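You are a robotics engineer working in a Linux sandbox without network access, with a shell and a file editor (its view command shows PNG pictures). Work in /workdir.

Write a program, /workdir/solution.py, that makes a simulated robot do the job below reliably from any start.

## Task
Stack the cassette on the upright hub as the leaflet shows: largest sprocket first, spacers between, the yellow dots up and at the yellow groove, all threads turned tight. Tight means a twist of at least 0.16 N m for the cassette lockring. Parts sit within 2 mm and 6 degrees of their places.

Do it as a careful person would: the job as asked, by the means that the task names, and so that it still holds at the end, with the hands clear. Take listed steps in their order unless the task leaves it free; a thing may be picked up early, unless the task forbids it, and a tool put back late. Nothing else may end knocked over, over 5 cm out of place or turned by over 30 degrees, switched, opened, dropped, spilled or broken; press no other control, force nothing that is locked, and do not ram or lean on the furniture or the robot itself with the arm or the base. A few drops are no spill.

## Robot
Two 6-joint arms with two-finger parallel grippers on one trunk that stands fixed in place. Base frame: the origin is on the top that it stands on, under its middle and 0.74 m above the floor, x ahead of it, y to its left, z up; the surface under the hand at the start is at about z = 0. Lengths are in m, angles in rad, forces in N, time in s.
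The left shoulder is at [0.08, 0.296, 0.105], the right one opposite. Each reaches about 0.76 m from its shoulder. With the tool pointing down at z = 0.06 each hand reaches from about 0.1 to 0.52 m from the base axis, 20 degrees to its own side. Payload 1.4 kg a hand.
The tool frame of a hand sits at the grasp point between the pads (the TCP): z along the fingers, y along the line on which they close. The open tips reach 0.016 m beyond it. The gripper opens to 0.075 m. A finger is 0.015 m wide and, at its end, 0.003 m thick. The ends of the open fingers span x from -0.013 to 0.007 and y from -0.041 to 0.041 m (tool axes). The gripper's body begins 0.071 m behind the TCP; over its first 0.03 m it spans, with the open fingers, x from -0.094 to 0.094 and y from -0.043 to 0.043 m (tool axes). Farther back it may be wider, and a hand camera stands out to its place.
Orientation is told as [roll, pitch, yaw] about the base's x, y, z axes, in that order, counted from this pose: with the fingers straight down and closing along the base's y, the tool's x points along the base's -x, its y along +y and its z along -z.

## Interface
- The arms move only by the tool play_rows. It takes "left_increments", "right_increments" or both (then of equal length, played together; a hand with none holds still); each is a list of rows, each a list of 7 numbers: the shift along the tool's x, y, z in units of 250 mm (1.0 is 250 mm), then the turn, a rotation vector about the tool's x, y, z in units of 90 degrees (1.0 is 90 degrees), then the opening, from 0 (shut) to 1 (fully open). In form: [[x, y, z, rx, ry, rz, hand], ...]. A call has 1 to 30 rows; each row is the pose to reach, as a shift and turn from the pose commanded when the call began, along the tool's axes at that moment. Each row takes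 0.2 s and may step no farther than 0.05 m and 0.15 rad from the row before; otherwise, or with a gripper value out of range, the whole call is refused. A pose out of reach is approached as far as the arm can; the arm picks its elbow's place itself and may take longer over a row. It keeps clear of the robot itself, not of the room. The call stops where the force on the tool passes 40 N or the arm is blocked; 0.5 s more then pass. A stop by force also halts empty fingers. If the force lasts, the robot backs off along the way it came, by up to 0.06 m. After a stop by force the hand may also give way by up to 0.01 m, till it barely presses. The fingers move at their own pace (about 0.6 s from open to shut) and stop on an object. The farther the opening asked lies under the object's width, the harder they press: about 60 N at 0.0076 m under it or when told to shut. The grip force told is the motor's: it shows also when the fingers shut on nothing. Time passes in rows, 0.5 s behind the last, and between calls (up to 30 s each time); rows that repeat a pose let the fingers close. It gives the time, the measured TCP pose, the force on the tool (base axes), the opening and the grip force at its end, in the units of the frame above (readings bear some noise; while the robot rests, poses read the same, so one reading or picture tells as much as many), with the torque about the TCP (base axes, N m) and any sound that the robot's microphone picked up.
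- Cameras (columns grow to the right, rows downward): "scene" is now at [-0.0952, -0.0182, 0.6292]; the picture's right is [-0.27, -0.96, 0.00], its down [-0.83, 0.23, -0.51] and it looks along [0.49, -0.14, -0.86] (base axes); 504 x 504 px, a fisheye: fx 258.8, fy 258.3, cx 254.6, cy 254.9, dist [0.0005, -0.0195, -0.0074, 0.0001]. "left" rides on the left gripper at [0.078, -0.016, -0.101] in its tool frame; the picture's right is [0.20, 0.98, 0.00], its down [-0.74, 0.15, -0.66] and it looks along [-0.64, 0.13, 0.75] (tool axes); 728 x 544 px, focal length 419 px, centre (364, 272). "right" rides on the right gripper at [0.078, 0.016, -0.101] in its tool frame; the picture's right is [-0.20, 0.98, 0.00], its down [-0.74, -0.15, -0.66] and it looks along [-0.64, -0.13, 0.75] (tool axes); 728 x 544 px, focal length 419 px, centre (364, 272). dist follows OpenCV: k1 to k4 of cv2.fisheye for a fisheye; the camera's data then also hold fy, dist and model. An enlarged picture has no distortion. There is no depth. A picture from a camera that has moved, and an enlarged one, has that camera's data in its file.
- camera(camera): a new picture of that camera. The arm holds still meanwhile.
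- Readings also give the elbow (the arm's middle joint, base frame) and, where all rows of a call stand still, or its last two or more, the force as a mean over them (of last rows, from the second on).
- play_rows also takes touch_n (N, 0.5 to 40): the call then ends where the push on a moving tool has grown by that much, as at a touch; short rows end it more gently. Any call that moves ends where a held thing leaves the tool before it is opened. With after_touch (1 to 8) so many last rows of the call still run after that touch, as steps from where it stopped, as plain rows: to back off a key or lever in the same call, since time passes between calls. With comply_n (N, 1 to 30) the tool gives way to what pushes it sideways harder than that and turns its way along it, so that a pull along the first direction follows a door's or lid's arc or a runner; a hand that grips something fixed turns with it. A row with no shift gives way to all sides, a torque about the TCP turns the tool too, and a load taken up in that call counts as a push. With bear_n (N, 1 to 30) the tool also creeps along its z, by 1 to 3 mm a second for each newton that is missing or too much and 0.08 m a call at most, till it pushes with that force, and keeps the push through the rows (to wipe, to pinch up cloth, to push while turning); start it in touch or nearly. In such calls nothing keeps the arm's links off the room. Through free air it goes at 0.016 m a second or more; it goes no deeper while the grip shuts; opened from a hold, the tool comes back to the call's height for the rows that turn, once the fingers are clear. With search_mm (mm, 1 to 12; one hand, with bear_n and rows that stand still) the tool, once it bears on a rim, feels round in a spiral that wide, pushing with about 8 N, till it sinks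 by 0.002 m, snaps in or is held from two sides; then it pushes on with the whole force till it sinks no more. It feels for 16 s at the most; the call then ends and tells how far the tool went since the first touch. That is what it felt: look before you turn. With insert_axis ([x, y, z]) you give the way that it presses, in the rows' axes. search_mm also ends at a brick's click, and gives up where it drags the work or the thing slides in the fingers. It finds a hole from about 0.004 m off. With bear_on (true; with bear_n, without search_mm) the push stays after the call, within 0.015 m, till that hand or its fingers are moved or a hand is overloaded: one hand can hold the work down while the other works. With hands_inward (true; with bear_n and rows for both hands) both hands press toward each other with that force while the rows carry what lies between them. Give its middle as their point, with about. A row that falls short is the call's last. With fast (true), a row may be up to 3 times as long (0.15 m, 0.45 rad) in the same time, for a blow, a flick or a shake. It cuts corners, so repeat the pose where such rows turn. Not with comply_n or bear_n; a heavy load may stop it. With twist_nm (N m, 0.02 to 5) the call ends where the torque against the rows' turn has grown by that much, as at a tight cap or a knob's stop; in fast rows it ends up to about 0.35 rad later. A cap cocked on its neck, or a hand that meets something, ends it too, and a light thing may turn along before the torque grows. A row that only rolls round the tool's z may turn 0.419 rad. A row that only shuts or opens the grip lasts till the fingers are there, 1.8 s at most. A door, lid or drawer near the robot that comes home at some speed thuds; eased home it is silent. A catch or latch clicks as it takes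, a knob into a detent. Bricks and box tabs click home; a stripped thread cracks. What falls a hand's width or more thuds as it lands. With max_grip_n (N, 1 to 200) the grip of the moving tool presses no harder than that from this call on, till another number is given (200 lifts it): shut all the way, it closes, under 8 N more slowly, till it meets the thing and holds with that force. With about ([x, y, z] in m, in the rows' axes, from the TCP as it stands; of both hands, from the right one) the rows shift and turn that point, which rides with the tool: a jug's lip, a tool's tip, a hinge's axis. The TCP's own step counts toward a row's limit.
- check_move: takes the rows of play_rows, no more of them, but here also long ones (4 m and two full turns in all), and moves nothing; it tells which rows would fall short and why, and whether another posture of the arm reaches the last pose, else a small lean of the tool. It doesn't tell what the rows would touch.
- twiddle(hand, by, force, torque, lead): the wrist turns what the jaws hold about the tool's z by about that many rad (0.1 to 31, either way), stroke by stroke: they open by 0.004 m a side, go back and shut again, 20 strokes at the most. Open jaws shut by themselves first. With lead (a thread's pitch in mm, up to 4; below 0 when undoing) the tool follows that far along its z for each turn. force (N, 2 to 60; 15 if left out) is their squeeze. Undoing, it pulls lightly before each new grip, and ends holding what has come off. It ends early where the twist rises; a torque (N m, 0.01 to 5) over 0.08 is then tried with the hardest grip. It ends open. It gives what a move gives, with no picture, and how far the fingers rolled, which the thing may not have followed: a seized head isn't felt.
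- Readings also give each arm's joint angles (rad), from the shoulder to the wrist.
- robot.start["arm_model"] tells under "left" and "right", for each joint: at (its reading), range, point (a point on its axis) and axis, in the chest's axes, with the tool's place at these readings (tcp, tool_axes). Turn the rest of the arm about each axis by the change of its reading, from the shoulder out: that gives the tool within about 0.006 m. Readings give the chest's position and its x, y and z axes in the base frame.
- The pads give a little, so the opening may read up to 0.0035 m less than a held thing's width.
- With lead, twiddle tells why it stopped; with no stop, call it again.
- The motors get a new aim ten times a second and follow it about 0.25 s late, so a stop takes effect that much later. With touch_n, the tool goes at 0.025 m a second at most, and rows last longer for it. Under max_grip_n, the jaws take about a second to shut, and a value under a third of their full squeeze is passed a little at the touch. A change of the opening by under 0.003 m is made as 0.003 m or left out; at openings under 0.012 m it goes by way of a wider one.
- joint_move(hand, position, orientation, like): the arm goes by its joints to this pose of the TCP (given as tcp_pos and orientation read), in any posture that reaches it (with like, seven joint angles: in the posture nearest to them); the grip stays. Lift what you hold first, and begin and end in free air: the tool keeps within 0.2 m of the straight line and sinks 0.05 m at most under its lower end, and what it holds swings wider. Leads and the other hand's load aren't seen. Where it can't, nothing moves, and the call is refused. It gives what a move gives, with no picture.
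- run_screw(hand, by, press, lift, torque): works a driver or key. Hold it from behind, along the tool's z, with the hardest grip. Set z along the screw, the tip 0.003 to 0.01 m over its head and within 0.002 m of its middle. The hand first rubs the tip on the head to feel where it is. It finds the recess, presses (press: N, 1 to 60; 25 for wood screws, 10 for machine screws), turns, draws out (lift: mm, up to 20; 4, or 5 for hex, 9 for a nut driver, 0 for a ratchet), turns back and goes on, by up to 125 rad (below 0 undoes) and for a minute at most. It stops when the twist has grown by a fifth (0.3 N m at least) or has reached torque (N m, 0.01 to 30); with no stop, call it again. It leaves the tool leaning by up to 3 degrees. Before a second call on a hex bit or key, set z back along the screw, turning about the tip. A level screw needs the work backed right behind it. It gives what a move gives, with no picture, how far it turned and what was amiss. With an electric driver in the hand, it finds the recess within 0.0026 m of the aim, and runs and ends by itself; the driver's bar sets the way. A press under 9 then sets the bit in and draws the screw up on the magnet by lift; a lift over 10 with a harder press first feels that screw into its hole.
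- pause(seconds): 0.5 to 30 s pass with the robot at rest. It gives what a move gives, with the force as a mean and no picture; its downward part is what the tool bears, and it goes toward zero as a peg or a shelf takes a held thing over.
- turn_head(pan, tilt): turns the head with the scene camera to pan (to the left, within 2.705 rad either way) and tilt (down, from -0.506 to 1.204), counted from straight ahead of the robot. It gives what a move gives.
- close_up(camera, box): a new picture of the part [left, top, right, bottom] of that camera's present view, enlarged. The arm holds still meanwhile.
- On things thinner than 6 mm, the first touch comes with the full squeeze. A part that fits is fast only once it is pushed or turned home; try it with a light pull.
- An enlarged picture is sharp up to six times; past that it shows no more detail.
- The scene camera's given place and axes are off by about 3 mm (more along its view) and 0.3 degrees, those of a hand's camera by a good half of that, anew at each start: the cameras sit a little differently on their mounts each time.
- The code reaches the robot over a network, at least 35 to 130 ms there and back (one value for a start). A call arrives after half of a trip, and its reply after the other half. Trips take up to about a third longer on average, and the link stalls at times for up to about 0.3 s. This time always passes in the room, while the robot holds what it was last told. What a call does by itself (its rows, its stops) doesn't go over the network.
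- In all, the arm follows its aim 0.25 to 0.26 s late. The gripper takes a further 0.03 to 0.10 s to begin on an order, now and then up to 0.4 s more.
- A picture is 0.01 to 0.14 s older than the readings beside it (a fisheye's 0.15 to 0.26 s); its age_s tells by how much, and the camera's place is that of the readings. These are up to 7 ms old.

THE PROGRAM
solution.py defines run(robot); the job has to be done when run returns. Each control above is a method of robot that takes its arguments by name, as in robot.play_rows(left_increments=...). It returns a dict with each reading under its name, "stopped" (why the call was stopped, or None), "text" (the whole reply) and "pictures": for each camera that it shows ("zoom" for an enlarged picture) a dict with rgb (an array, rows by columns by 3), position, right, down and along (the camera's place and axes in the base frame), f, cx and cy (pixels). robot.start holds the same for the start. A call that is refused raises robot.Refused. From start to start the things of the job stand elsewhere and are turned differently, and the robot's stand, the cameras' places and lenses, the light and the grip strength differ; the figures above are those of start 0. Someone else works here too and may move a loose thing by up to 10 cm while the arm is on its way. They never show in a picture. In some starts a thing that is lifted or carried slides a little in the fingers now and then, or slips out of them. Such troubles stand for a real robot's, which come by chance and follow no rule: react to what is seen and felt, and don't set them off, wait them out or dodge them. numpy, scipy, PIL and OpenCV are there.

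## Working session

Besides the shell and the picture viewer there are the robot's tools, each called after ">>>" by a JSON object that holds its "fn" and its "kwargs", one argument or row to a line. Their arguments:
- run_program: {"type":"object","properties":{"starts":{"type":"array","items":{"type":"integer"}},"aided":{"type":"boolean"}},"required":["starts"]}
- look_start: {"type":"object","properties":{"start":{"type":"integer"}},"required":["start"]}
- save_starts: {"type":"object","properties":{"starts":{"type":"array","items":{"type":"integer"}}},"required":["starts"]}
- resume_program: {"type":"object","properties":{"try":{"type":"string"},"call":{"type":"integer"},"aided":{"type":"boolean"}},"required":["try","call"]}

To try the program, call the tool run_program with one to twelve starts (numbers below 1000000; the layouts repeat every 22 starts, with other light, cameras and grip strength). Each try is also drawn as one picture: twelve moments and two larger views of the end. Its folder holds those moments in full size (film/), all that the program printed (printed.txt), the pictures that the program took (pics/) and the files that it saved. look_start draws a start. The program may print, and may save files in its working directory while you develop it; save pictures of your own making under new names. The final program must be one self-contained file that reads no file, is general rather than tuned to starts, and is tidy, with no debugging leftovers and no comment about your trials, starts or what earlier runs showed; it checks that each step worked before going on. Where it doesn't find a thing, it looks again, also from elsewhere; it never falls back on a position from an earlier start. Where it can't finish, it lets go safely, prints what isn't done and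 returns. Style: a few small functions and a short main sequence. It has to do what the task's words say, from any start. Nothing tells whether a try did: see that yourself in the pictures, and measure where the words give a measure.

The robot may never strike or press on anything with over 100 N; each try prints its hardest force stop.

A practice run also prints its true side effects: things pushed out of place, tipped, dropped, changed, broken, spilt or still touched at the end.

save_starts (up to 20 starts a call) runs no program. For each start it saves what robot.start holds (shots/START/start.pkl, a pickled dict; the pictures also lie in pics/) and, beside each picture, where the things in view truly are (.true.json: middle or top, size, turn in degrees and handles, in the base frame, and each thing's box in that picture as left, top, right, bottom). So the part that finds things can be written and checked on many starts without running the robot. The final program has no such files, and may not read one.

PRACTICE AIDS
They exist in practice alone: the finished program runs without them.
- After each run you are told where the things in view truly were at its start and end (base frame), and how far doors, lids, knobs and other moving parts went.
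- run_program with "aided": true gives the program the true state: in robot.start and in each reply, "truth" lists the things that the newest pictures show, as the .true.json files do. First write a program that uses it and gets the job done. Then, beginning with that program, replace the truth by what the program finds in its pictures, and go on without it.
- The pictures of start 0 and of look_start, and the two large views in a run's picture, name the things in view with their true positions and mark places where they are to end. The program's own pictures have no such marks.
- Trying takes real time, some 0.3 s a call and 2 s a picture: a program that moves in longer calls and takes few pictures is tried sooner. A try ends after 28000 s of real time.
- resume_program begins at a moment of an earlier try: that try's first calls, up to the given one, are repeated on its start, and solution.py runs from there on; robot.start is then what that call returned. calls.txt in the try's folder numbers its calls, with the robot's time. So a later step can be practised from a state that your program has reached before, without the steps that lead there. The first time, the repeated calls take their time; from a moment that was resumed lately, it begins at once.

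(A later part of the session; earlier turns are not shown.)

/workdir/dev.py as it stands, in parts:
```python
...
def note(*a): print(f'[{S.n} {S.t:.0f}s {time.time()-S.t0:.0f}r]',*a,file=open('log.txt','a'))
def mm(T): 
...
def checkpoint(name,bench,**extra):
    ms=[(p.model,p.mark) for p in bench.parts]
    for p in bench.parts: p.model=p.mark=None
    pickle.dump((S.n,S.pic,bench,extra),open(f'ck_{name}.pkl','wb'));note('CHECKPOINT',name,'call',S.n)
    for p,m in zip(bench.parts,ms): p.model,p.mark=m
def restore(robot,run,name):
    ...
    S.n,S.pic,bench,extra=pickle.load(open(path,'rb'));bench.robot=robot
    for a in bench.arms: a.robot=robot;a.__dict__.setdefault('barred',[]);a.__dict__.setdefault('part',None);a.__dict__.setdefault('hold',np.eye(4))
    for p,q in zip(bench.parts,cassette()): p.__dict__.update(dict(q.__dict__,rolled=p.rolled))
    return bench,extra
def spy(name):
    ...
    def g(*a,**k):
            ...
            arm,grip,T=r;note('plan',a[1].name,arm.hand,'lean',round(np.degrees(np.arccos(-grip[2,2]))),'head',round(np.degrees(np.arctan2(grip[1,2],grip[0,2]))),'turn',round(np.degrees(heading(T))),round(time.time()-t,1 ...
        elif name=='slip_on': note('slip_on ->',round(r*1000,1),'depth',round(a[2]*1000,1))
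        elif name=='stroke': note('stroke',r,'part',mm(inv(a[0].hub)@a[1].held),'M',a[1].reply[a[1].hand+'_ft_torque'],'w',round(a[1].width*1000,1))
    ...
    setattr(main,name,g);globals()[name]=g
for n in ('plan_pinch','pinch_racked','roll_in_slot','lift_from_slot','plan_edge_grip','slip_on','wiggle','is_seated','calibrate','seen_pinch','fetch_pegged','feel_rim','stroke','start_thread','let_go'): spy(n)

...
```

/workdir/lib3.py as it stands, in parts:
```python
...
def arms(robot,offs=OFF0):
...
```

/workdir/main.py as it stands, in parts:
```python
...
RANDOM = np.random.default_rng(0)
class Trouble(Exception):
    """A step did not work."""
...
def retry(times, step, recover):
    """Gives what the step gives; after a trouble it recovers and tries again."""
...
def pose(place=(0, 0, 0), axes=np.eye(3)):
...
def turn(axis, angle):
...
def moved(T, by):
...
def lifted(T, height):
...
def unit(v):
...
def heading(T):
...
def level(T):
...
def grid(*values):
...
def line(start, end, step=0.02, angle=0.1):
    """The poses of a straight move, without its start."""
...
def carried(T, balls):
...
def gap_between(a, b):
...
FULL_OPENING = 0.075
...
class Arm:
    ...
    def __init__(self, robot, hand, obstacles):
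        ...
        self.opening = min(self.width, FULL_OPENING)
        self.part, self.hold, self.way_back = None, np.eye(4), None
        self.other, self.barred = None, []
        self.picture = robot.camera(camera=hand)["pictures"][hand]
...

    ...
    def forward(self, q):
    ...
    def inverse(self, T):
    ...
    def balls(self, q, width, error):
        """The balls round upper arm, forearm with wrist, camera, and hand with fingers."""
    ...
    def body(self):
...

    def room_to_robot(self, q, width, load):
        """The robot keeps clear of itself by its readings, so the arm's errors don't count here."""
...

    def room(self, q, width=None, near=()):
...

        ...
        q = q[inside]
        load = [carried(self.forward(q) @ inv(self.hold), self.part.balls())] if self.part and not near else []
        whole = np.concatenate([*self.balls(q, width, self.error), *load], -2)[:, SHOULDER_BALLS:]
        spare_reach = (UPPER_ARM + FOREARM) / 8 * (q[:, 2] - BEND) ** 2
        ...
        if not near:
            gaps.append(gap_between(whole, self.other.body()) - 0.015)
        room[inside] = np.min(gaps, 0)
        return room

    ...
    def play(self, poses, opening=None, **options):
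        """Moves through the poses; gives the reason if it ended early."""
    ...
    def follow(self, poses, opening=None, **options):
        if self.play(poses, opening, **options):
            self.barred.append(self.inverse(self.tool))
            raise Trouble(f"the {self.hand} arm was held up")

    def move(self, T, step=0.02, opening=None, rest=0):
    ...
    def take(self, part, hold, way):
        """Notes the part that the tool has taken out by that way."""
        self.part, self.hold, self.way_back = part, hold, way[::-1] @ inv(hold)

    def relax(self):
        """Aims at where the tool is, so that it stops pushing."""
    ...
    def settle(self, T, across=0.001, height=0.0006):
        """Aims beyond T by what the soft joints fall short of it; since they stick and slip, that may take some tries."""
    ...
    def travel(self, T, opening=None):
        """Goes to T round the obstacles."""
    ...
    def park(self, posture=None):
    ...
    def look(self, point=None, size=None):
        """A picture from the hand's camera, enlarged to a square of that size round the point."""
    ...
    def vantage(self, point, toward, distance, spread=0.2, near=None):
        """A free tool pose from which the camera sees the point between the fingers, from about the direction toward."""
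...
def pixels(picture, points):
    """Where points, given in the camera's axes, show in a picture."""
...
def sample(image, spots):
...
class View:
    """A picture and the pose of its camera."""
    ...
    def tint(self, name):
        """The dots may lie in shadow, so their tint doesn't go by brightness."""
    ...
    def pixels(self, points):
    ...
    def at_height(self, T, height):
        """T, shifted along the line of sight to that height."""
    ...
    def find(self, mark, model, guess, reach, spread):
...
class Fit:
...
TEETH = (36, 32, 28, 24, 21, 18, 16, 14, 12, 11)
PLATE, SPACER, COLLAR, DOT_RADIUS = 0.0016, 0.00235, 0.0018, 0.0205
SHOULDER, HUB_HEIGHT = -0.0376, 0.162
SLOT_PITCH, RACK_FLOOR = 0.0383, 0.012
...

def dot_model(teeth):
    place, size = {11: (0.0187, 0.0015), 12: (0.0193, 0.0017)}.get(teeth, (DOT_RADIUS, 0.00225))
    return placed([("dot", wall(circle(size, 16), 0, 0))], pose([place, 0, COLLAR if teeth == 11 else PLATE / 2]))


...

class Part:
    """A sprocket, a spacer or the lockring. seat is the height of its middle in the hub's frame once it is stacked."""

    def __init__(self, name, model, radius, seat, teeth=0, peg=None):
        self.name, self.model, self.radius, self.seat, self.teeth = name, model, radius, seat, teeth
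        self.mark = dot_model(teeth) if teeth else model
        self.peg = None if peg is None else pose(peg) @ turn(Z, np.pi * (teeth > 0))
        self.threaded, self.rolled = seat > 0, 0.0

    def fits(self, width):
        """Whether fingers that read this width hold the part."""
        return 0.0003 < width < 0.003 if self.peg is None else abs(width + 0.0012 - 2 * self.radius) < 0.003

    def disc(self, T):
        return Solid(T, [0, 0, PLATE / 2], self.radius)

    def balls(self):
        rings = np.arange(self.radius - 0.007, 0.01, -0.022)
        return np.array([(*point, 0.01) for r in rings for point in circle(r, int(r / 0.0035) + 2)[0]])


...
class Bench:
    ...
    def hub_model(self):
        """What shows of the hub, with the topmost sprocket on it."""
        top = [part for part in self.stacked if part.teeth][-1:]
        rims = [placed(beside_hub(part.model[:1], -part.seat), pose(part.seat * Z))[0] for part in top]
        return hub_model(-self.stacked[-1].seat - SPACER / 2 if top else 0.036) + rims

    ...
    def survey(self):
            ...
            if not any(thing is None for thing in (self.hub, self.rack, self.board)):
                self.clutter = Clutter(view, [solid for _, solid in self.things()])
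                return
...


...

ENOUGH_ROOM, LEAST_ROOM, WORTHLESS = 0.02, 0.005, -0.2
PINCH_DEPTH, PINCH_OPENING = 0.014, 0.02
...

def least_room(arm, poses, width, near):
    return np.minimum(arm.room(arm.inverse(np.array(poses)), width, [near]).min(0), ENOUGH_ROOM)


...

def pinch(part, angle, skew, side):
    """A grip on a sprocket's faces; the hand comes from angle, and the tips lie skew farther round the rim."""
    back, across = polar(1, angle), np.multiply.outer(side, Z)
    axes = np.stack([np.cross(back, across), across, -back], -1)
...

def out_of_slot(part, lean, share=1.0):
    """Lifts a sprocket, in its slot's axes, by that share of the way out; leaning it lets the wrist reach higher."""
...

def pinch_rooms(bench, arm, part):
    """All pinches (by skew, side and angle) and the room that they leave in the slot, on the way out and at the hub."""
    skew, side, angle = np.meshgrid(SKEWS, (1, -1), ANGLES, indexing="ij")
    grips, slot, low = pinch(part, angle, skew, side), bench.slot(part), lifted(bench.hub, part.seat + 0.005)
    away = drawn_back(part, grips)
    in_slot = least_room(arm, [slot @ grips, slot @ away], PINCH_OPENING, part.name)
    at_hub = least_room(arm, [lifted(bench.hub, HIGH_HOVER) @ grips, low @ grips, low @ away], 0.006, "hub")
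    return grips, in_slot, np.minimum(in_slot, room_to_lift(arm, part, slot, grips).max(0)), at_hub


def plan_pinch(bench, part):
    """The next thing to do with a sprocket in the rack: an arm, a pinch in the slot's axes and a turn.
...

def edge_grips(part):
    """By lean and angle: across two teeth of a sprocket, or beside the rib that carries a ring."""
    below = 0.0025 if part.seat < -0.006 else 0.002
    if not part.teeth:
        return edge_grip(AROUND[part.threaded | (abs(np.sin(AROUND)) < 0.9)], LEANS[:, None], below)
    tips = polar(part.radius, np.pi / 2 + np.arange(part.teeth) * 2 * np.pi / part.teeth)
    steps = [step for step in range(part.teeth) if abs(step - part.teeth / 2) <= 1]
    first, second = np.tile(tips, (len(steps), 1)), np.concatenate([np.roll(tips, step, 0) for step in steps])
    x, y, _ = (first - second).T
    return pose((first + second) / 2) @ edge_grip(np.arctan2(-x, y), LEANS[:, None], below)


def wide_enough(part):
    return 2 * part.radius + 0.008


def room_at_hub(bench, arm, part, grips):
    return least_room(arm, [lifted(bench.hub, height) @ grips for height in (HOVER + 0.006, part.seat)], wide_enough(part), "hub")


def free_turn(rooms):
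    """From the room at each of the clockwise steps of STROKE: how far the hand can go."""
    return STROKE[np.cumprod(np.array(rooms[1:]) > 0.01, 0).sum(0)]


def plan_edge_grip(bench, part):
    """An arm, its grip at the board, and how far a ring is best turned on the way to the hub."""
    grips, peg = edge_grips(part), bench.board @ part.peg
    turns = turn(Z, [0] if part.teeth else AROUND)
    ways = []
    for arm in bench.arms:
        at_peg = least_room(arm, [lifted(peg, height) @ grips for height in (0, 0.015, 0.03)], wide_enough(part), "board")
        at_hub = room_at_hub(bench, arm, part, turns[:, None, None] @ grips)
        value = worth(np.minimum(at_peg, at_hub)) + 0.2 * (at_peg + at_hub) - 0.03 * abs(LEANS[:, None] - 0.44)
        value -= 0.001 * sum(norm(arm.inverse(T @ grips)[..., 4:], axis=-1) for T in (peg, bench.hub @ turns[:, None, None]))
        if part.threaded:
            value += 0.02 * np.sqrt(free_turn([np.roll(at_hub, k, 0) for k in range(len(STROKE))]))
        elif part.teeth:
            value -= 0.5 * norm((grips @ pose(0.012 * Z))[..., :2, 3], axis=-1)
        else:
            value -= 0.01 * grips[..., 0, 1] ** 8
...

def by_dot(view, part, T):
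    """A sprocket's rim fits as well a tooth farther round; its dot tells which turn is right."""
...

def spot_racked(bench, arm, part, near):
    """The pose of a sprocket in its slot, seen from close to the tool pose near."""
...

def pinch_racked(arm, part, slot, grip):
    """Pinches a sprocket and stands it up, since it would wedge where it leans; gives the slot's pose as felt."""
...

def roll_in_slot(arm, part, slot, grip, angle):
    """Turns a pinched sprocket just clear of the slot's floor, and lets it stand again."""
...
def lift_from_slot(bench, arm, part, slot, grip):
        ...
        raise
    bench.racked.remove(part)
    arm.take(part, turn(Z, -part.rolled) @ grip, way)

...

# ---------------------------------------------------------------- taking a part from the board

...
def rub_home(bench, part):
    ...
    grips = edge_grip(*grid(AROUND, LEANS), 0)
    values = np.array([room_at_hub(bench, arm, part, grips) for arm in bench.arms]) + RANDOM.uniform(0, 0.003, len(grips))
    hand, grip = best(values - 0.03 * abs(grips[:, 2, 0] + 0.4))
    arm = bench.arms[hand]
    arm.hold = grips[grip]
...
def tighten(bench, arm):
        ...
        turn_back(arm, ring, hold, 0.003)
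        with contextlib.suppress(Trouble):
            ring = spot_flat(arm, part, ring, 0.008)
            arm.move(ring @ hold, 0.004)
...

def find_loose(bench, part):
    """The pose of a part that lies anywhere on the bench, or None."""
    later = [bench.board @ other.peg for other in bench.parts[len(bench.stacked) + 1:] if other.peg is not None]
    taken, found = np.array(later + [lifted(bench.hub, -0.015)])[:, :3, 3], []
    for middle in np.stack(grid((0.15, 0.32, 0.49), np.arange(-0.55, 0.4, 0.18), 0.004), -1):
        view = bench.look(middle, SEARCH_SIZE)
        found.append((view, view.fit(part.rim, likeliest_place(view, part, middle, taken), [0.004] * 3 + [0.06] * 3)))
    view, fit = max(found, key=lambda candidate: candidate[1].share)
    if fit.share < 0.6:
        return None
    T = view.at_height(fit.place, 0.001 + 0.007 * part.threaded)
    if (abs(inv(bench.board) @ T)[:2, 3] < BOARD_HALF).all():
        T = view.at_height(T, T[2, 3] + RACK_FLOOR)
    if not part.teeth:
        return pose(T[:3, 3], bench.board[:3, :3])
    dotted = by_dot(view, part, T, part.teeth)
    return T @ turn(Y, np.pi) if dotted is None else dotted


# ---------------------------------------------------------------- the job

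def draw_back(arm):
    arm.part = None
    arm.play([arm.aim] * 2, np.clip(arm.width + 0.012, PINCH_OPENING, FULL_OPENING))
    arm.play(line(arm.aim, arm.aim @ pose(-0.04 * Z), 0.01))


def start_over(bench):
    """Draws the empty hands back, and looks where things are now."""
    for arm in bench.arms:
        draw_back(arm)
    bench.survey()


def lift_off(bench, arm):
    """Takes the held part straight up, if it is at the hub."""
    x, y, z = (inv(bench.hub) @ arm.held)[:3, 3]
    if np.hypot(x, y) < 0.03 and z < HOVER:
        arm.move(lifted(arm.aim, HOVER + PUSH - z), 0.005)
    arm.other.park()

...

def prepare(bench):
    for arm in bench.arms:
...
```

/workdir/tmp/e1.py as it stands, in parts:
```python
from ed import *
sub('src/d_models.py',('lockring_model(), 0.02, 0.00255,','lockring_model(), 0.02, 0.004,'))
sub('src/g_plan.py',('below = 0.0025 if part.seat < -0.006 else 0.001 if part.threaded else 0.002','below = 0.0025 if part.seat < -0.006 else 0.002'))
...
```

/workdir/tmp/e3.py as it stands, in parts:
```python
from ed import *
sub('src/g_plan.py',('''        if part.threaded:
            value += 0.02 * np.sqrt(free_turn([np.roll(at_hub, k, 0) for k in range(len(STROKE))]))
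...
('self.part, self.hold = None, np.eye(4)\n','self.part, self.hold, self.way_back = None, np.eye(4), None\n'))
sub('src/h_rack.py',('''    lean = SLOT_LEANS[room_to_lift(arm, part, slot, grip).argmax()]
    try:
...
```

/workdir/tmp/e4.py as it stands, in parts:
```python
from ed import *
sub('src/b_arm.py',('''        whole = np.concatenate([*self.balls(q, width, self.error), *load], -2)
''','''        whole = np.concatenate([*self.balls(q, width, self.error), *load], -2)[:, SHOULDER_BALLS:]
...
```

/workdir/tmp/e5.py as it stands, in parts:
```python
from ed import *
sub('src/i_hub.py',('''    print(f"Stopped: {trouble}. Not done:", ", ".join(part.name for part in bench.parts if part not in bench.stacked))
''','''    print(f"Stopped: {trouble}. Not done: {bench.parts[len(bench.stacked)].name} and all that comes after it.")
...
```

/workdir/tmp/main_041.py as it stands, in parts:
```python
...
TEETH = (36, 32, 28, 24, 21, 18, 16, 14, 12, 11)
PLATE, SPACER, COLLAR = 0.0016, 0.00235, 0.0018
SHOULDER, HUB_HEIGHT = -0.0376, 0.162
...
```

View /workdir/tmp/a.png

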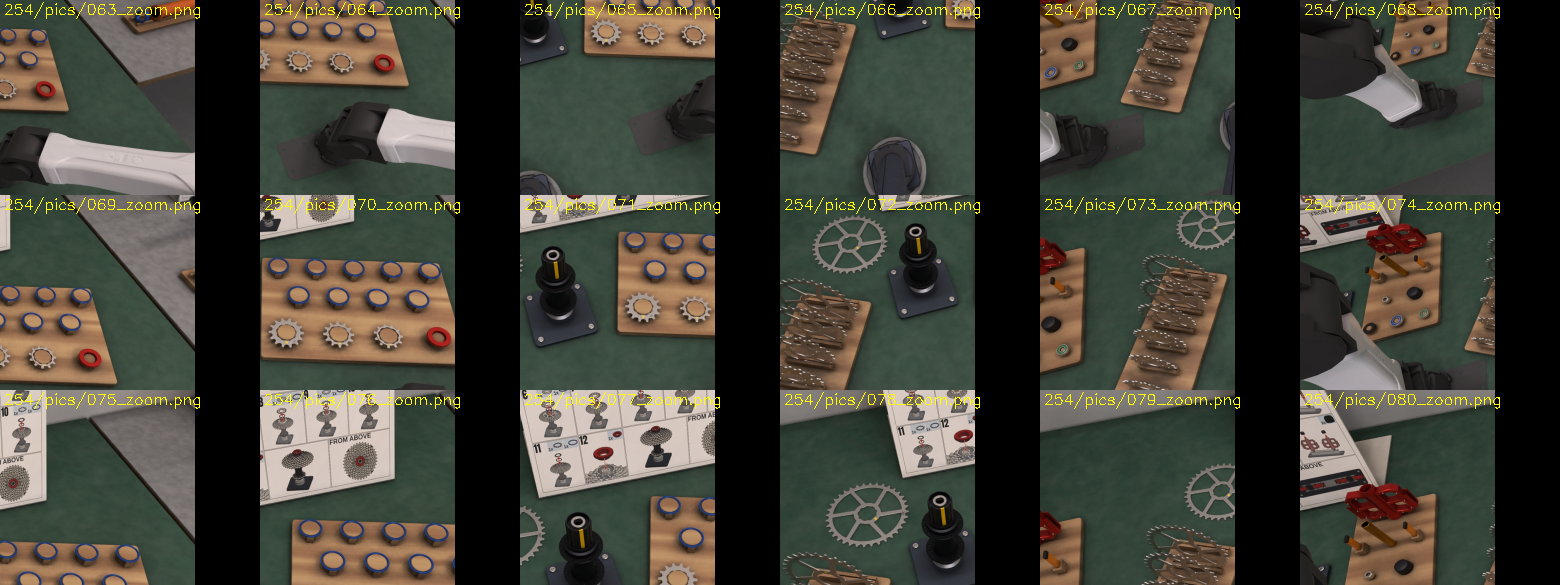

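```bash
cd /workdir && python3 - <<'E'
import sys; sys.path.insert(0,'/workdir/tmp')
from ed import *
# arm
sub('src/b_arm.py',
('''        self.part, self.hold, self.way_back = None, np.eye(4), None
''','''        self.part, self.hold, self.span, self.way_back = None, np.eye(4), 0.0, None
'''),
('''    def room_to_robot(self''','''    def load(self, q):
        """The balls round the held part, if there is one."""
        return [carried(self.forward(q) @ inv(self.hold), self.part.balls())] if self.part else []

    def room_to_robot(self'''),
('''        load = [carried(self.forward(q) @ inv(self.hold), self.part.balls())] if self.part and not near else []
''','''        load = [] if near else self.load(q)
'''),
('''            gaps.append(gap_between(whole, self.other.body()) - 0.015)
''','''            other = np.concatenate([self.other.body(), *self.other.load(self.other.inverse(self.other.tool))])
            gaps.append(gap_between(whole, other) - 0.015)
'''),
('''        if self.play(poses, opening, **options):
            self.barred''','''        reason = self.play(poses, opening, **options)
        if self.part and self.width < max(self.span - 0.005, 0.0003):
            self.part = None
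            raise Dropped
        if reason:
            self.barred'''),
('''        self.part, self.hold, self.way_back = part, hold, way[::-1] @ inv(hold)
''','''        self.part, self.hold, self.span, self.way_back = part, hold, self.width, way[::-1] @ inv(hold)
'''))
# models
sub('src/d_models.py',
('''PLATE, SPACER, COLLAR, DOT_RADIUS = 0.0016, 0.00235, 0.0018, 0.0205''','''PLATE, SPACER, COLLAR = 0.0016, 0.00235, 0.0018'''),
('''def dot_model(teeth):
    place, size = {11: (0.0187, 0.0015), 12: (0.0193, 0.0017)}.get(teeth, (DOT_RADIUS, 0.00225))
    return placed([("dot", wall(circle(size, 16), 0, 0))], pose([place, 0, COLLAR if teeth == 11 else PLATE / 2]))
''','''def dot_place(teeth):
    return pose({11: (0.0187, 0, COLLAR), 12: (0.0193, 0, PLATE / 2)}.get(teeth, (0.0205, 0, PLATE / 2)))


def dot_model(teeth):
    return placed([("dot", wall(circle({11: 0.0015, 12: 0.0017}.get(teeth, 0.00225), 16), 0, 0))], dot_place(teeth))
'''))
between('src/d_models.py','class Part:','    def disc(','''class Part:
    """A sprocket, a spacer or the lockring.

    seat is the height of its middle in the hub's frame once it is stacked, peg its place on the board (the large
    sprockets have none), loose its pose if it has gone astray, and span the width of a grip on its edges."""

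    def __init__(self, name, model, radius, seat, teeth=0, peg=None):
        self.name, self.model, self.radius, self.seat, self.teeth = name, model, radius, seat, teeth
        self.mark, self.rim = (dot_model(teeth), model[:1]) if teeth else (model, model)
        self.peg = None if peg is None else pose(peg) @ turn(Z, np.pi * (teeth > 0))
        self.span = radius - 0.017 if peg is None else 2 * radius
        self.threaded, self.rolled, self.loose = seat > 0, 0.0, None

    def fits(self, width):
        """Whether fingers that read this width hold the part by its edges."""
        return abs(width + 0.0012 - self.span) < 0.003

''')
sub('src/f_bench.py',('''self.clutter = Clutter(view,''','''self.clutter = self.clutter or Clutter(view,'''),
('''        top = [part for part in self.stacked if part.teeth][-1:]
        rims = [placed(beside_hub(part.model[:1], -part.seat)''','''        top = [part for part in self.stacked if part.teeth][-1:]
        rims = [placed(beside_hub(part.rim, -part.seat)'''))
# plan
sub('src/g_plan.py',
('''ENOUGH_ROOM, LEAST_ROOM, WORTHLESS = 0.02, 0.005, -0.2''','''ENOUGH_ROOM, LEAST_ROOM, SCANT_ROOM, WORTHLESS = 0.02, 0.005, 0.002, -0.2'''),
('''def least_room(arm, poses, width, near):
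    return np.minimum(arm.room(arm.inverse(np.array(poses)), width, [near]).min(0), ENOUGH_ROOM)
''','''def least_room(arm, poses, width, *near):
    return np.minimum(arm.room(arm.inverse(np.array(poses)), width, near).min(0), ENOUGH_ROOM)
'''),
('''def pinch(part, angle, skew, side):
    """A grip on a sprocket's faces; the hand comes from angle, and the tips lie skew farther round the rim."""
''','''def pinches(part):
    """Grips on a sprocket's faces, by skew, side and angle: the hand comes from angle, the tips lie skew farther round."""
    skew, side, angle = np.meshgrid(SKEWS, (1, -1), ANGLES, indexing="ij")
'''),
('''def out_of_slot(''','''def is_pinch(grip):
    return abs(grip[..., 2, 1]) > 0.9


def clear_of(part, grip, height=0.03):
    """The pose from which a grip is begun."""
    return np.where(is_pinch(grip)[..., None, None], drawn_back(part, grip), lifted(grip, -np.sign(grip[..., 2, 2]) * height))


def room_at_hub(bench, arm, part, grips):
    """The large sprockets go on in a pinch, the other parts by their edges."""
    if part.peg is not None:
        return least_room(arm, [lifted(bench.hub, height) @ grips for height in (HOVER + 0.006, part.seat)], part.span + 0.008, "hub")
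    low = lifted(bench.hub, part.seat + 0.005)
    poses = [lifted(bench.hub, HIGH_HOVER) @ grips, low @ grips, low @ drawn_back(part, grips)]
    return np.where(is_pinch(grips), least_room(arm, poses, 0.006, "hub"), 0)


def out_of_slot('''))
between('src/g_plan.py','def pinch_rooms','def plan_pinch','''def pinch_rooms(bench, arm, part):
    """All pinches and the room that they leave in the slot, on the way out and at the hub."""
    grips, slot = pinches(part), bench.slot(part)
    in_slot = least_room(arm, [slot @ grips, slot @ drawn_back(part, grips)], PINCH_OPENING, part.name)
    return grips, in_slot, np.minimum(in_slot, room_to_lift(arm, part, slot, grips).max(0)), room_at_hub(bench, arm, part, grips)


''')
between('src/g_plan.py','def edge_grips(part)',None,'''def edge_grips(part):
    """By lean and angle: beside the rib that carries a ring, across two teeth, or from a large sprocket's bore to a tooth."""
    below = 0.0025 if part.seat < -0.006 else 0.002
    if not part.teeth:
        return edge_grip(AROUND[part.threaded | (abs(np.sin(AROUND)) < 0.9)], LEANS[:, None], below)
    tips = polar(part.radius, np.pi / 2 + np.arange(part.teeth) * 2 * np.pi / part.teeth)
    if part.peg is None:
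        bore = tips * (1 - part.span / part.radius)
        first, second = np.r_[tips, bore], np.r_[bore, tips]
    else:
        steps = [step for step in range(part.teeth) if abs(step - part.teeth / 2) <= 1]
        first, second = np.tile(tips, (len(steps), 1)), np.concatenate([np.roll(tips, step, 0) for step in steps])
    x, y, _ = (first - second).T
    return pose((first + second) / 2) @ edge_grip(np.arctan2(-x, y), LEANS[:, None], below)


def free_turn(rooms):
    """From the room at each of the clockwise steps of STROKE: how far the hand can go."""
    return STROKE[np.cumprod(np.array(rooms[1:]) > 0.01, 0).sum(0)]


def plan_edge_grip(bench, part, place):
    """An arm, its grip on a part that lies at the place, and how far a ring is best turned on the way to the hub.

    A grip that doesn't suit the hub will do if there is no other; the part is handed over then."""
    grips, turns = turn(Y, np.pi * (place[2, 2] < 0)) @ edge_grips(part), turn(Z, [0] if part.teeth else AROUND)
    lean, near = (0.44, ["board"]) if part.loose is None else (0.13, ["board", "rack", "foot", "room"])
    ways = []
    for arm in bench.arms:
        at_place = least_room(arm, [lifted(place, height) @ grips for height in (0, 0.015, 0.03)], part.span + 0.008, *near)
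        at_hub = np.maximum(room_at_hub(bench, arm, part, turns[:, None, None] @ grips), SCANT_ROOM)
        value = worth(at_place) + worth(at_hub) - 0.8 * np.maximum(at_place, at_hub) + 0.2 * np.minimum(at_place, at_hub)
        value -= 0.001 * sum(norm(arm.inverse(T @ grips)[..., 4:], axis=-1) for T in (place, bench.hub @ turns[:, None, None]))
        value -= 0.03 * abs(LEANS[:, None] - lean)
        if part.threaded:
            value += 0.02 * np.sqrt(free_turn([np.roll(at_hub, k, 0) for k in range(len(STROKE))]))
        elif part.teeth:
            value -= 0.5 * norm((grips @ pose(0.012 * Z))[..., :2, 3], axis=-1) * (part.peg is not None)
        else:
            value -= 0.01 * grips[..., 0, 1] ** 8
        ways.append((value.max(), arm, grips[best(value)[1:]], turns[best(value)[0]]))
    value, arm, grip, turned = max(ways, key=lambda way: way[0])
    if value < WORTHLESS:
        raise Trouble(f"no hand can pick up {part.name}")
    return arm, grip, turned


def free_face(hold):
    """Whether the face of a held part that is open to view is that of the dot (1) or the back (-1)."""
    return -1 if hold[2, 2] < -0.5 else 1


def plan_hand_over(bench, giver):
    """A pose for the held part, and a grip in which the other hand takes it there: one that suits the hub if it can."""
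    part, taker, n = giver.part, giver.other, 20000
    grips = (pinches(part)[3:-3] if part.peg is None else turn(Y, [0, np.pi])[:, None, None] @ edge_grips(part)).reshape(-1, 4, 4)
    at_hub, width = np.maximum(room_at_hub(bench, taker, part, grips), 0), PINCH_OPENING if part.peg is None else part.span + 0.008
    places = pose(RANDOM.uniform((0.2, -0.15, 0.25), (0.45, 0.15, 0.45), (4000, 3)), Rotation.random(4000, RANDOM).as_matrix())
    places = places[least_room(giver, [places @ giver.hold, places @ clear_of(part, giver.hold)], giver.width + 0.01) > 0.015]
    places, chosen = RANDOM.choice(places, n), RANDOM.choice(len(grips), n, p=(at_hub + 0.002) / (at_hub + 0.002).sum())
    room = least_room(taker, [places @ grips[chosen], places @ clear_of(part, grips[chosen])], width, "hand")
    places, chosen, room = (values[np.argsort(-room)[:800]] for values in (places, chosen, room))
    apart = gap_between(*[np.concatenate(arm.balls(arm.inverse(places @ hold), opening, arm.error), -2)
                          for arm, hold, opening in ((giver, giver.hold, giver.width + 0.01), (taker, grips[chosen], width))])
    in_view = free_face(giver.hold) * (places[:, :3, 2] * unit(taker.base + 0.3 * Z - places[:, :3, 3])).sum(1)
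    value = worth(np.minimum(room, apart)) + 0.1 * np.minimum(apart, 0.05) + at_hub[chosen] + 0.03 * np.minimum(in_view, 0.5)
    if value.max() < WORTHLESS:
        raise Trouble(f"the hands can't pass {part.name}")
    return places[value.argmax()], grips[chosen[value.argmax()]]
''')
# rack
between('src/h_rack.py','def by_dot','def spot_racked','''def dot_turns(view, part, T, reach):
    """T, turned by up to reach teeth either way, and how yellow the dot's place is for each turn."""
    turns = T @ turn(Z, np.arange(-reach, reach + 1) * 2 * np.pi / part.teeth)
    return turns, sample(view.tint("dot"), view.pixels((turns @ dot_place(part.teeth))[:, None, :3, 3])).ravel()


def by_dot(view, part, T, reach=1):
    """A sprocket's rim fits as well some teeth farther round; its dot tells which turn is right."""
    turns, yellow = dot_turns(view, part, T, reach)
    return turns[yellow.argmax() if yellow.max() > yellow[reach] + 0.08 else reach]


''')
between('src/h_rack.py','def pinch_racked','def roll_in_slot','''def pinch(arm, part, place, grip):
    arm.travel(place @ drawn_back(part, grip), PINCH_OPENING)
    arm.move(place @ grip, 0.012, rest=1)
    arm.settle(place @ grip, height=0.0012)
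    arm.grip(0)
    arm.relax()
    if not 0.0003 < arm.width < 0.003:
        raise Trouble(f"the fingers have missed {part.name}")


def pinch_racked(arm, part, slot, grip):
    """Pinches a sprocket and stands it up, since it would wedge where it leans; gives the slot's pose as felt."""
    pinch(arm, part, slot, grip)
    slot = plumb(part, arm.tool @ inv(grip))
    arm.move(slot @ grip, 0.004)
    return slot


''')
sub('src/h_rack.py',('''    bench.racked.remove(part)
''','''    bench.racked = [other for other in bench.racked if other is not part]
'''))
between('src/h_rack.py','# ---------------------------------------------------------------- taking a part from the board',None,'''# ---------------------------------------------------------------- taking a part that lies flat

def spot_flat(arm, part, guess, reach):
    """The pose of a part that faces the camera; a ring keeps the turn of the guess."""
    view = arm.look(guess[:3, 3], 2 * part.radius + 2 * reach)
    fit = view.find(part.rim, part.rim, guess, reach, [reach / 4] * 3 + [0.03, 0.03, 0.06])
    if fit.share < 0.4:
        raise Trouble(f"{part.name} is not seen in its place")
    seen = by_dot(view, part, fit.place, part.teeth // 2) if part.teeth else fit.place @ turn(Z, heading(inv(fit.place) @ guess))
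    return level(seen) if abs(seen[2, 2]) > np.cos(0.06) else seen


def grip_edges(arm, part, guess, grip):
    """Looks at the part from close by and grips it; gives the pose that it was seen in."""
    arm.travel(guess @ clear_of(part, grip), part.span + 0.008)
    seen = spot_flat(arm, part, guess, 0.022)
    close = seen @ clear_of(part, grip, 0.008)
    arm.follow([*line(arm.aim, close, 0.01), *line(close, seen @ grip, 0.004)])
    with contextlib.suppress(Trouble):
        arm.settle(seen @ grip)
    arm.grip(0)
    arm.relax()
    if not part.fits(arm.width):
        raise Trouble(f"the fingers have missed {part.name}")
    return seen


def fetch_flat(bench, part):
    """Gives the arm that holds the part."""
    place = bench.board @ part.peg if part.loose is None else part.loose
    arm, grip, turned = plan_edge_grip(bench, part, place)
    arm.other.park()
    seen = grip_edges(arm, part, place, grip)
    if part.loose is None:
        bench.board = moved(bench.board, seen[:3, 3] - place[:3, 3])
    way = lifted(arm.aim, np.arange(6) * 0.006)
    arm.take(part, turned @ grip, way)
    arm.follow(way[1:])
    return arm
''')
sub('src/i_hub.py',('''    values = np.array([room_at_hub(bench, arm, part, grips) for arm in bench.arms]) + RANDOM.uniform(0, 0.003, len(grips))
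    hand, grip = best(values - 0.03 * abs(grips[:, 2, 0] + 0.4))
''','''    poses = [lifted(bench.hub, height) @ grips for height in (HOVER + 0.006, part.seat)]
    rooms = np.array([least_room(arm, poses, ASTRIDE, "hub") for arm in bench.arms])
    hand, grip = best(rooms + RANDOM.uniform(0, 0.003, len(grips)) - 0.03 * abs(grips[:, 2, 0] + 0.4))
'''))
between('src/j_loose.py','def find_loose',None,'''def find_loose(bench, part):
    """The pose of a part that lies flat anywhere but in its place, or None."""
    pegs = [bench.board @ other.peg for other in bench.parts[bench.parts.index(part):] if other.peg is not None]
    taken, found = np.array(pegs + [lifted(bench.hub, -0.015)])[:, :3, 3], []
    for middle in np.stack(grid((0.15, 0.32, 0.49), np.arange(-0.55, 0.4, 0.18), 0.004), -1):
        view = bench.look(middle, SEARCH_SIZE)
        found.append((view, view.fit(part.rim, likeliest_place(view, part, middle, taken), [0.004] * 3 + [0.06] * 3)))
    view, fit = max(found, key=lambda candidate: candidate[1].share)
    if fit.share < 0.6:
        return None
    T = view.at_height(fit.place, 0.001 + 0.007 * part.threaded)
    if (abs(inv(bench.board) @ T)[:2, 3] < BOARD_HALF).all():
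        T = view.at_height(T, T[2, 3] + RACK_FLOOR)
    if not part.teeth:
        return pose(T[:3, 3], bench.board[:3, :3])
    turns, yellow = dot_turns(view, part, T, part.teeth // 2)
    return turns[yellow.argmax()] if yellow.max() > np.median(yellow) + 0.05 else T @ turn(Y, np.pi)


def offer(bench, giver):
    """Holds the part out and has the other hand look at it; gives its pose and the grip for that hand."""
    part, taker = giver.part, giver.other
    for _ in range(3):
        taker.park()
        place, grip = plan_hand_over(bench, giver)
        giver.travel(place @ giver.hold)
        toward = free_face(giver.hold) * place[:3, 2] - 0.5 * (place @ grip)[:3, 2]
        taker.travel(taker.vantage(place[:3, 3], toward, 0.1 + 1.6 * part.radius, 0.3, place @ grip), FULL_OPENING)
        seen = spot_flat(taker, part, giver.held, 0.025)
        turned = heading(inv(giver.held) @ seen)
        if abs(turned) < 0.2:
            return seen, grip
        giver.hold = turn(Z, -turned) @ giver.hold
    raise Trouble(f"the dot of {part.name} is not found")


def hand_over(bench, giver):
    """Gives the arm that has taken the part over."""
    part, taker = giver.part, giver.other
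    seen, grip = offer(bench, giver)
    (pinch if is_pinch(grip) else grip_edges)(taker, part, seen, grip)
    taker.take(part, grip, giver.way_back[::-1] @ grip)
    away, giver.part = giver.held @ clear_of(part, giver.hold), None
    giver.relax()
    giver.grip(giver.width + 0.012)
    giver.move(away, 0.008)
    return taker
''')
between('src/k_job.py','def start_over','def prepare','''def start_over(bench, part):
    """Draws the empty hands back, and looks where things are now."""
    for arm in bench.arms:
        draw_back(arm)
    bench.survey()
    part.loose = find_loose(bench, part)


def off_axis(bench, arm):
    return norm((arm.held - bench.hub)[:2, 3])


def lift_off(bench, arm):
    """Takes the held part straight up, if it is at the hub."""
    if off_axis(bench, arm) < 0.03 and height_over(arm, bench.hub) < HOVER:
        arm.move(lifted(arm.aim, HOVER + PUSH - height_over(arm, bench.hub)), 0.005)
    arm.other.park()


def clear_hands(bench):
    """Parks both arms; one of them may have to wait for the other."""
    with contextlib.suppress(Trouble):
        bench.arms[1].park()
    for arm in bench.arms:
        arm.park()


def fetch(bench, part):
    """Gives the arm that holds the part in a grip that suits the hub."""
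    arm = retry(5, lambda: (fetch_racked if part.peg is None and part.loose is None else fetch_flat)(bench, part),
                lambda: start_over(bench, part))
    for _ in range(4):
        if room_at_hub(bench, arm, part, arm.hold) > 0:
            return arm
        arm = retry(3, lambda: hand_over(bench, arm), lambda: draw_back(arm.other))
    raise Trouble(f"no hand gets a grip on {part.name} that suits the hub")


def put_on(bench, arm):
    part = arm.part
    step = put_on_pinched if part.peg is None else start_thread if part.threaded else put_on_by_edge
    retry(2 if part.peg is None else 6, lambda: step(bench, arm), lambda: lift_off(bench, arm))
    if part.threaded:
        tighten(bench, arm)


def is_home(bench, part):
    """Whether the part is in its place; one that was left at the hub and lies nowhere else is rubbed home."""
    at_hub = min(off_axis(bench, arm) for arm in bench.arms) < 0.1
    bench.stacked.append(part)
    for _ in range(4):
        clear_hands(bench)
        if at_hub and is_seated(bench, part):
            return True
        part.loose = find_loose(bench, part)
        if part.loose is not None or part.threaded or not at_hub:
            break
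        with contextlib.suppress(Trouble):
            rub_home(bench, part)
    bench.stacked.remove(part)
    return False


def stack(bench, part):
    for _ in range(3):
        with contextlib.suppress(Dropped):
            put_on(bench, fetch(bench, part))
        if is_home(bench, part):
            return
    raise Trouble(f"{part.name} does not stay in its place on the hub")


''')
sub('src/k_job.py',('''        with contextlib.suppress(Trouble):
            if arm.part:''','''        with contextlib.suppress(Trouble, Dropped):
            if arm.part:'''))
sub('dev.py',("'fetch_pegged','feel_rim'","'fetch_flat','grip_edges','pinch','hand_over','plan_hand_over','find_loose','feel_rim'"),
("        elif name=='slip_on':","""        elif name=='find_loose': note('loose',None if r is None else mm(r))
        elif name=='plan_hand_over': note('offer',mm(r[0]),'grip',mm(r[1]),'hub room',room_at_hub(a[0],a[1].other,a[1].part,r[1]).round(4),round(time.time()-t,1))
        elif name=='slip_on':"""),
("a.__dict__.setdefault('hold',np.eye(4))","a.__dict__.setdefault('hold',np.eye(4));a.__dict__.setdefault('span',0)"),
("ms=[(p.model,p.mark) for p in bench.parts]","ms=[(p.model,p.mark,p.rim) for p in bench.parts]"),
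("p.model=p.mark=None","p.model=p.mark=p.rim=None"),("p.model,p.mark=m","p.model,p.mark,p.rim=m"),
("rolled=p.rolled)","rolled=p.rolled,loose=getattr(p,'loose',None))"))
E
python3 build.py; grep -n "wide_enough\|DOT_RADIUS\|fetch_pegged" main.py; python3 -m pyflakes main.py 2>&1 | head
cat > tmp/t_loose.py <<'E'
from ck import *
import json
def load(f):
    p=json.load(open(f[:-4]+'.json'));p={k:np.array(v) if isinstance(v,list) else v for k,v in p.items()}
    p['rgb']=cv2.imread(f)[...,::-1].copy();return View(p)
b=ck('051','lost');fs=sorted(glob.glob('/workdir/runs/051*/pics/*_zoom.png'))[-18:]
_fit=View.fit
def fit(*a,**k):
    f=_fit(*a,**k);sh.append(round(f.share,2));return f
View.fit=fit
import main
for i in (0,2,12,1,3,14,16,19):
    it=iter(fs);b.look=lambda *a:load(next(it));sh=[];t=time.time()
    T=main.find_loose(b,b.parts[i]);print(b.parts[i].name,None if T is None else mm(T),sorted(map(float,sh))[::-1][:4],round(time.time()-t,1))
E
cd tmp; python3 -W ignore t_loose.py
```

```text
python3.13: No module named pyflakes
the 36 tooth sprocket [455.4  30.2   1. ] [  -0.1    0.3 -143.5] [0.95, 0.92, 0.77, 0.57] 4.5
the 32 tooth sprocket None [0.35, 0.35, 0.35, 0.34] 4.2
the 16 tooth sprocket None [0.52, 0.4, 0.38, 0.37] 3.2
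spacer 1 None [0.31, 0.28, 0.18, 0.17] 3.0
spacer 2 [ 346.6 -276.9   13. ] [  0.    0.  -18.5] [0.99, 0.98, 0.98, 0.96] 2.8
the 14 tooth sprocket None [0.44, 0.43, 0.41, 0.4] 3.0
the 12 tooth sprocket None [0.54, 0.52, 0.5, 0.44] 2.8
the lockring None [0.3, 0.29, 0.29, 0.29] 2.0
```

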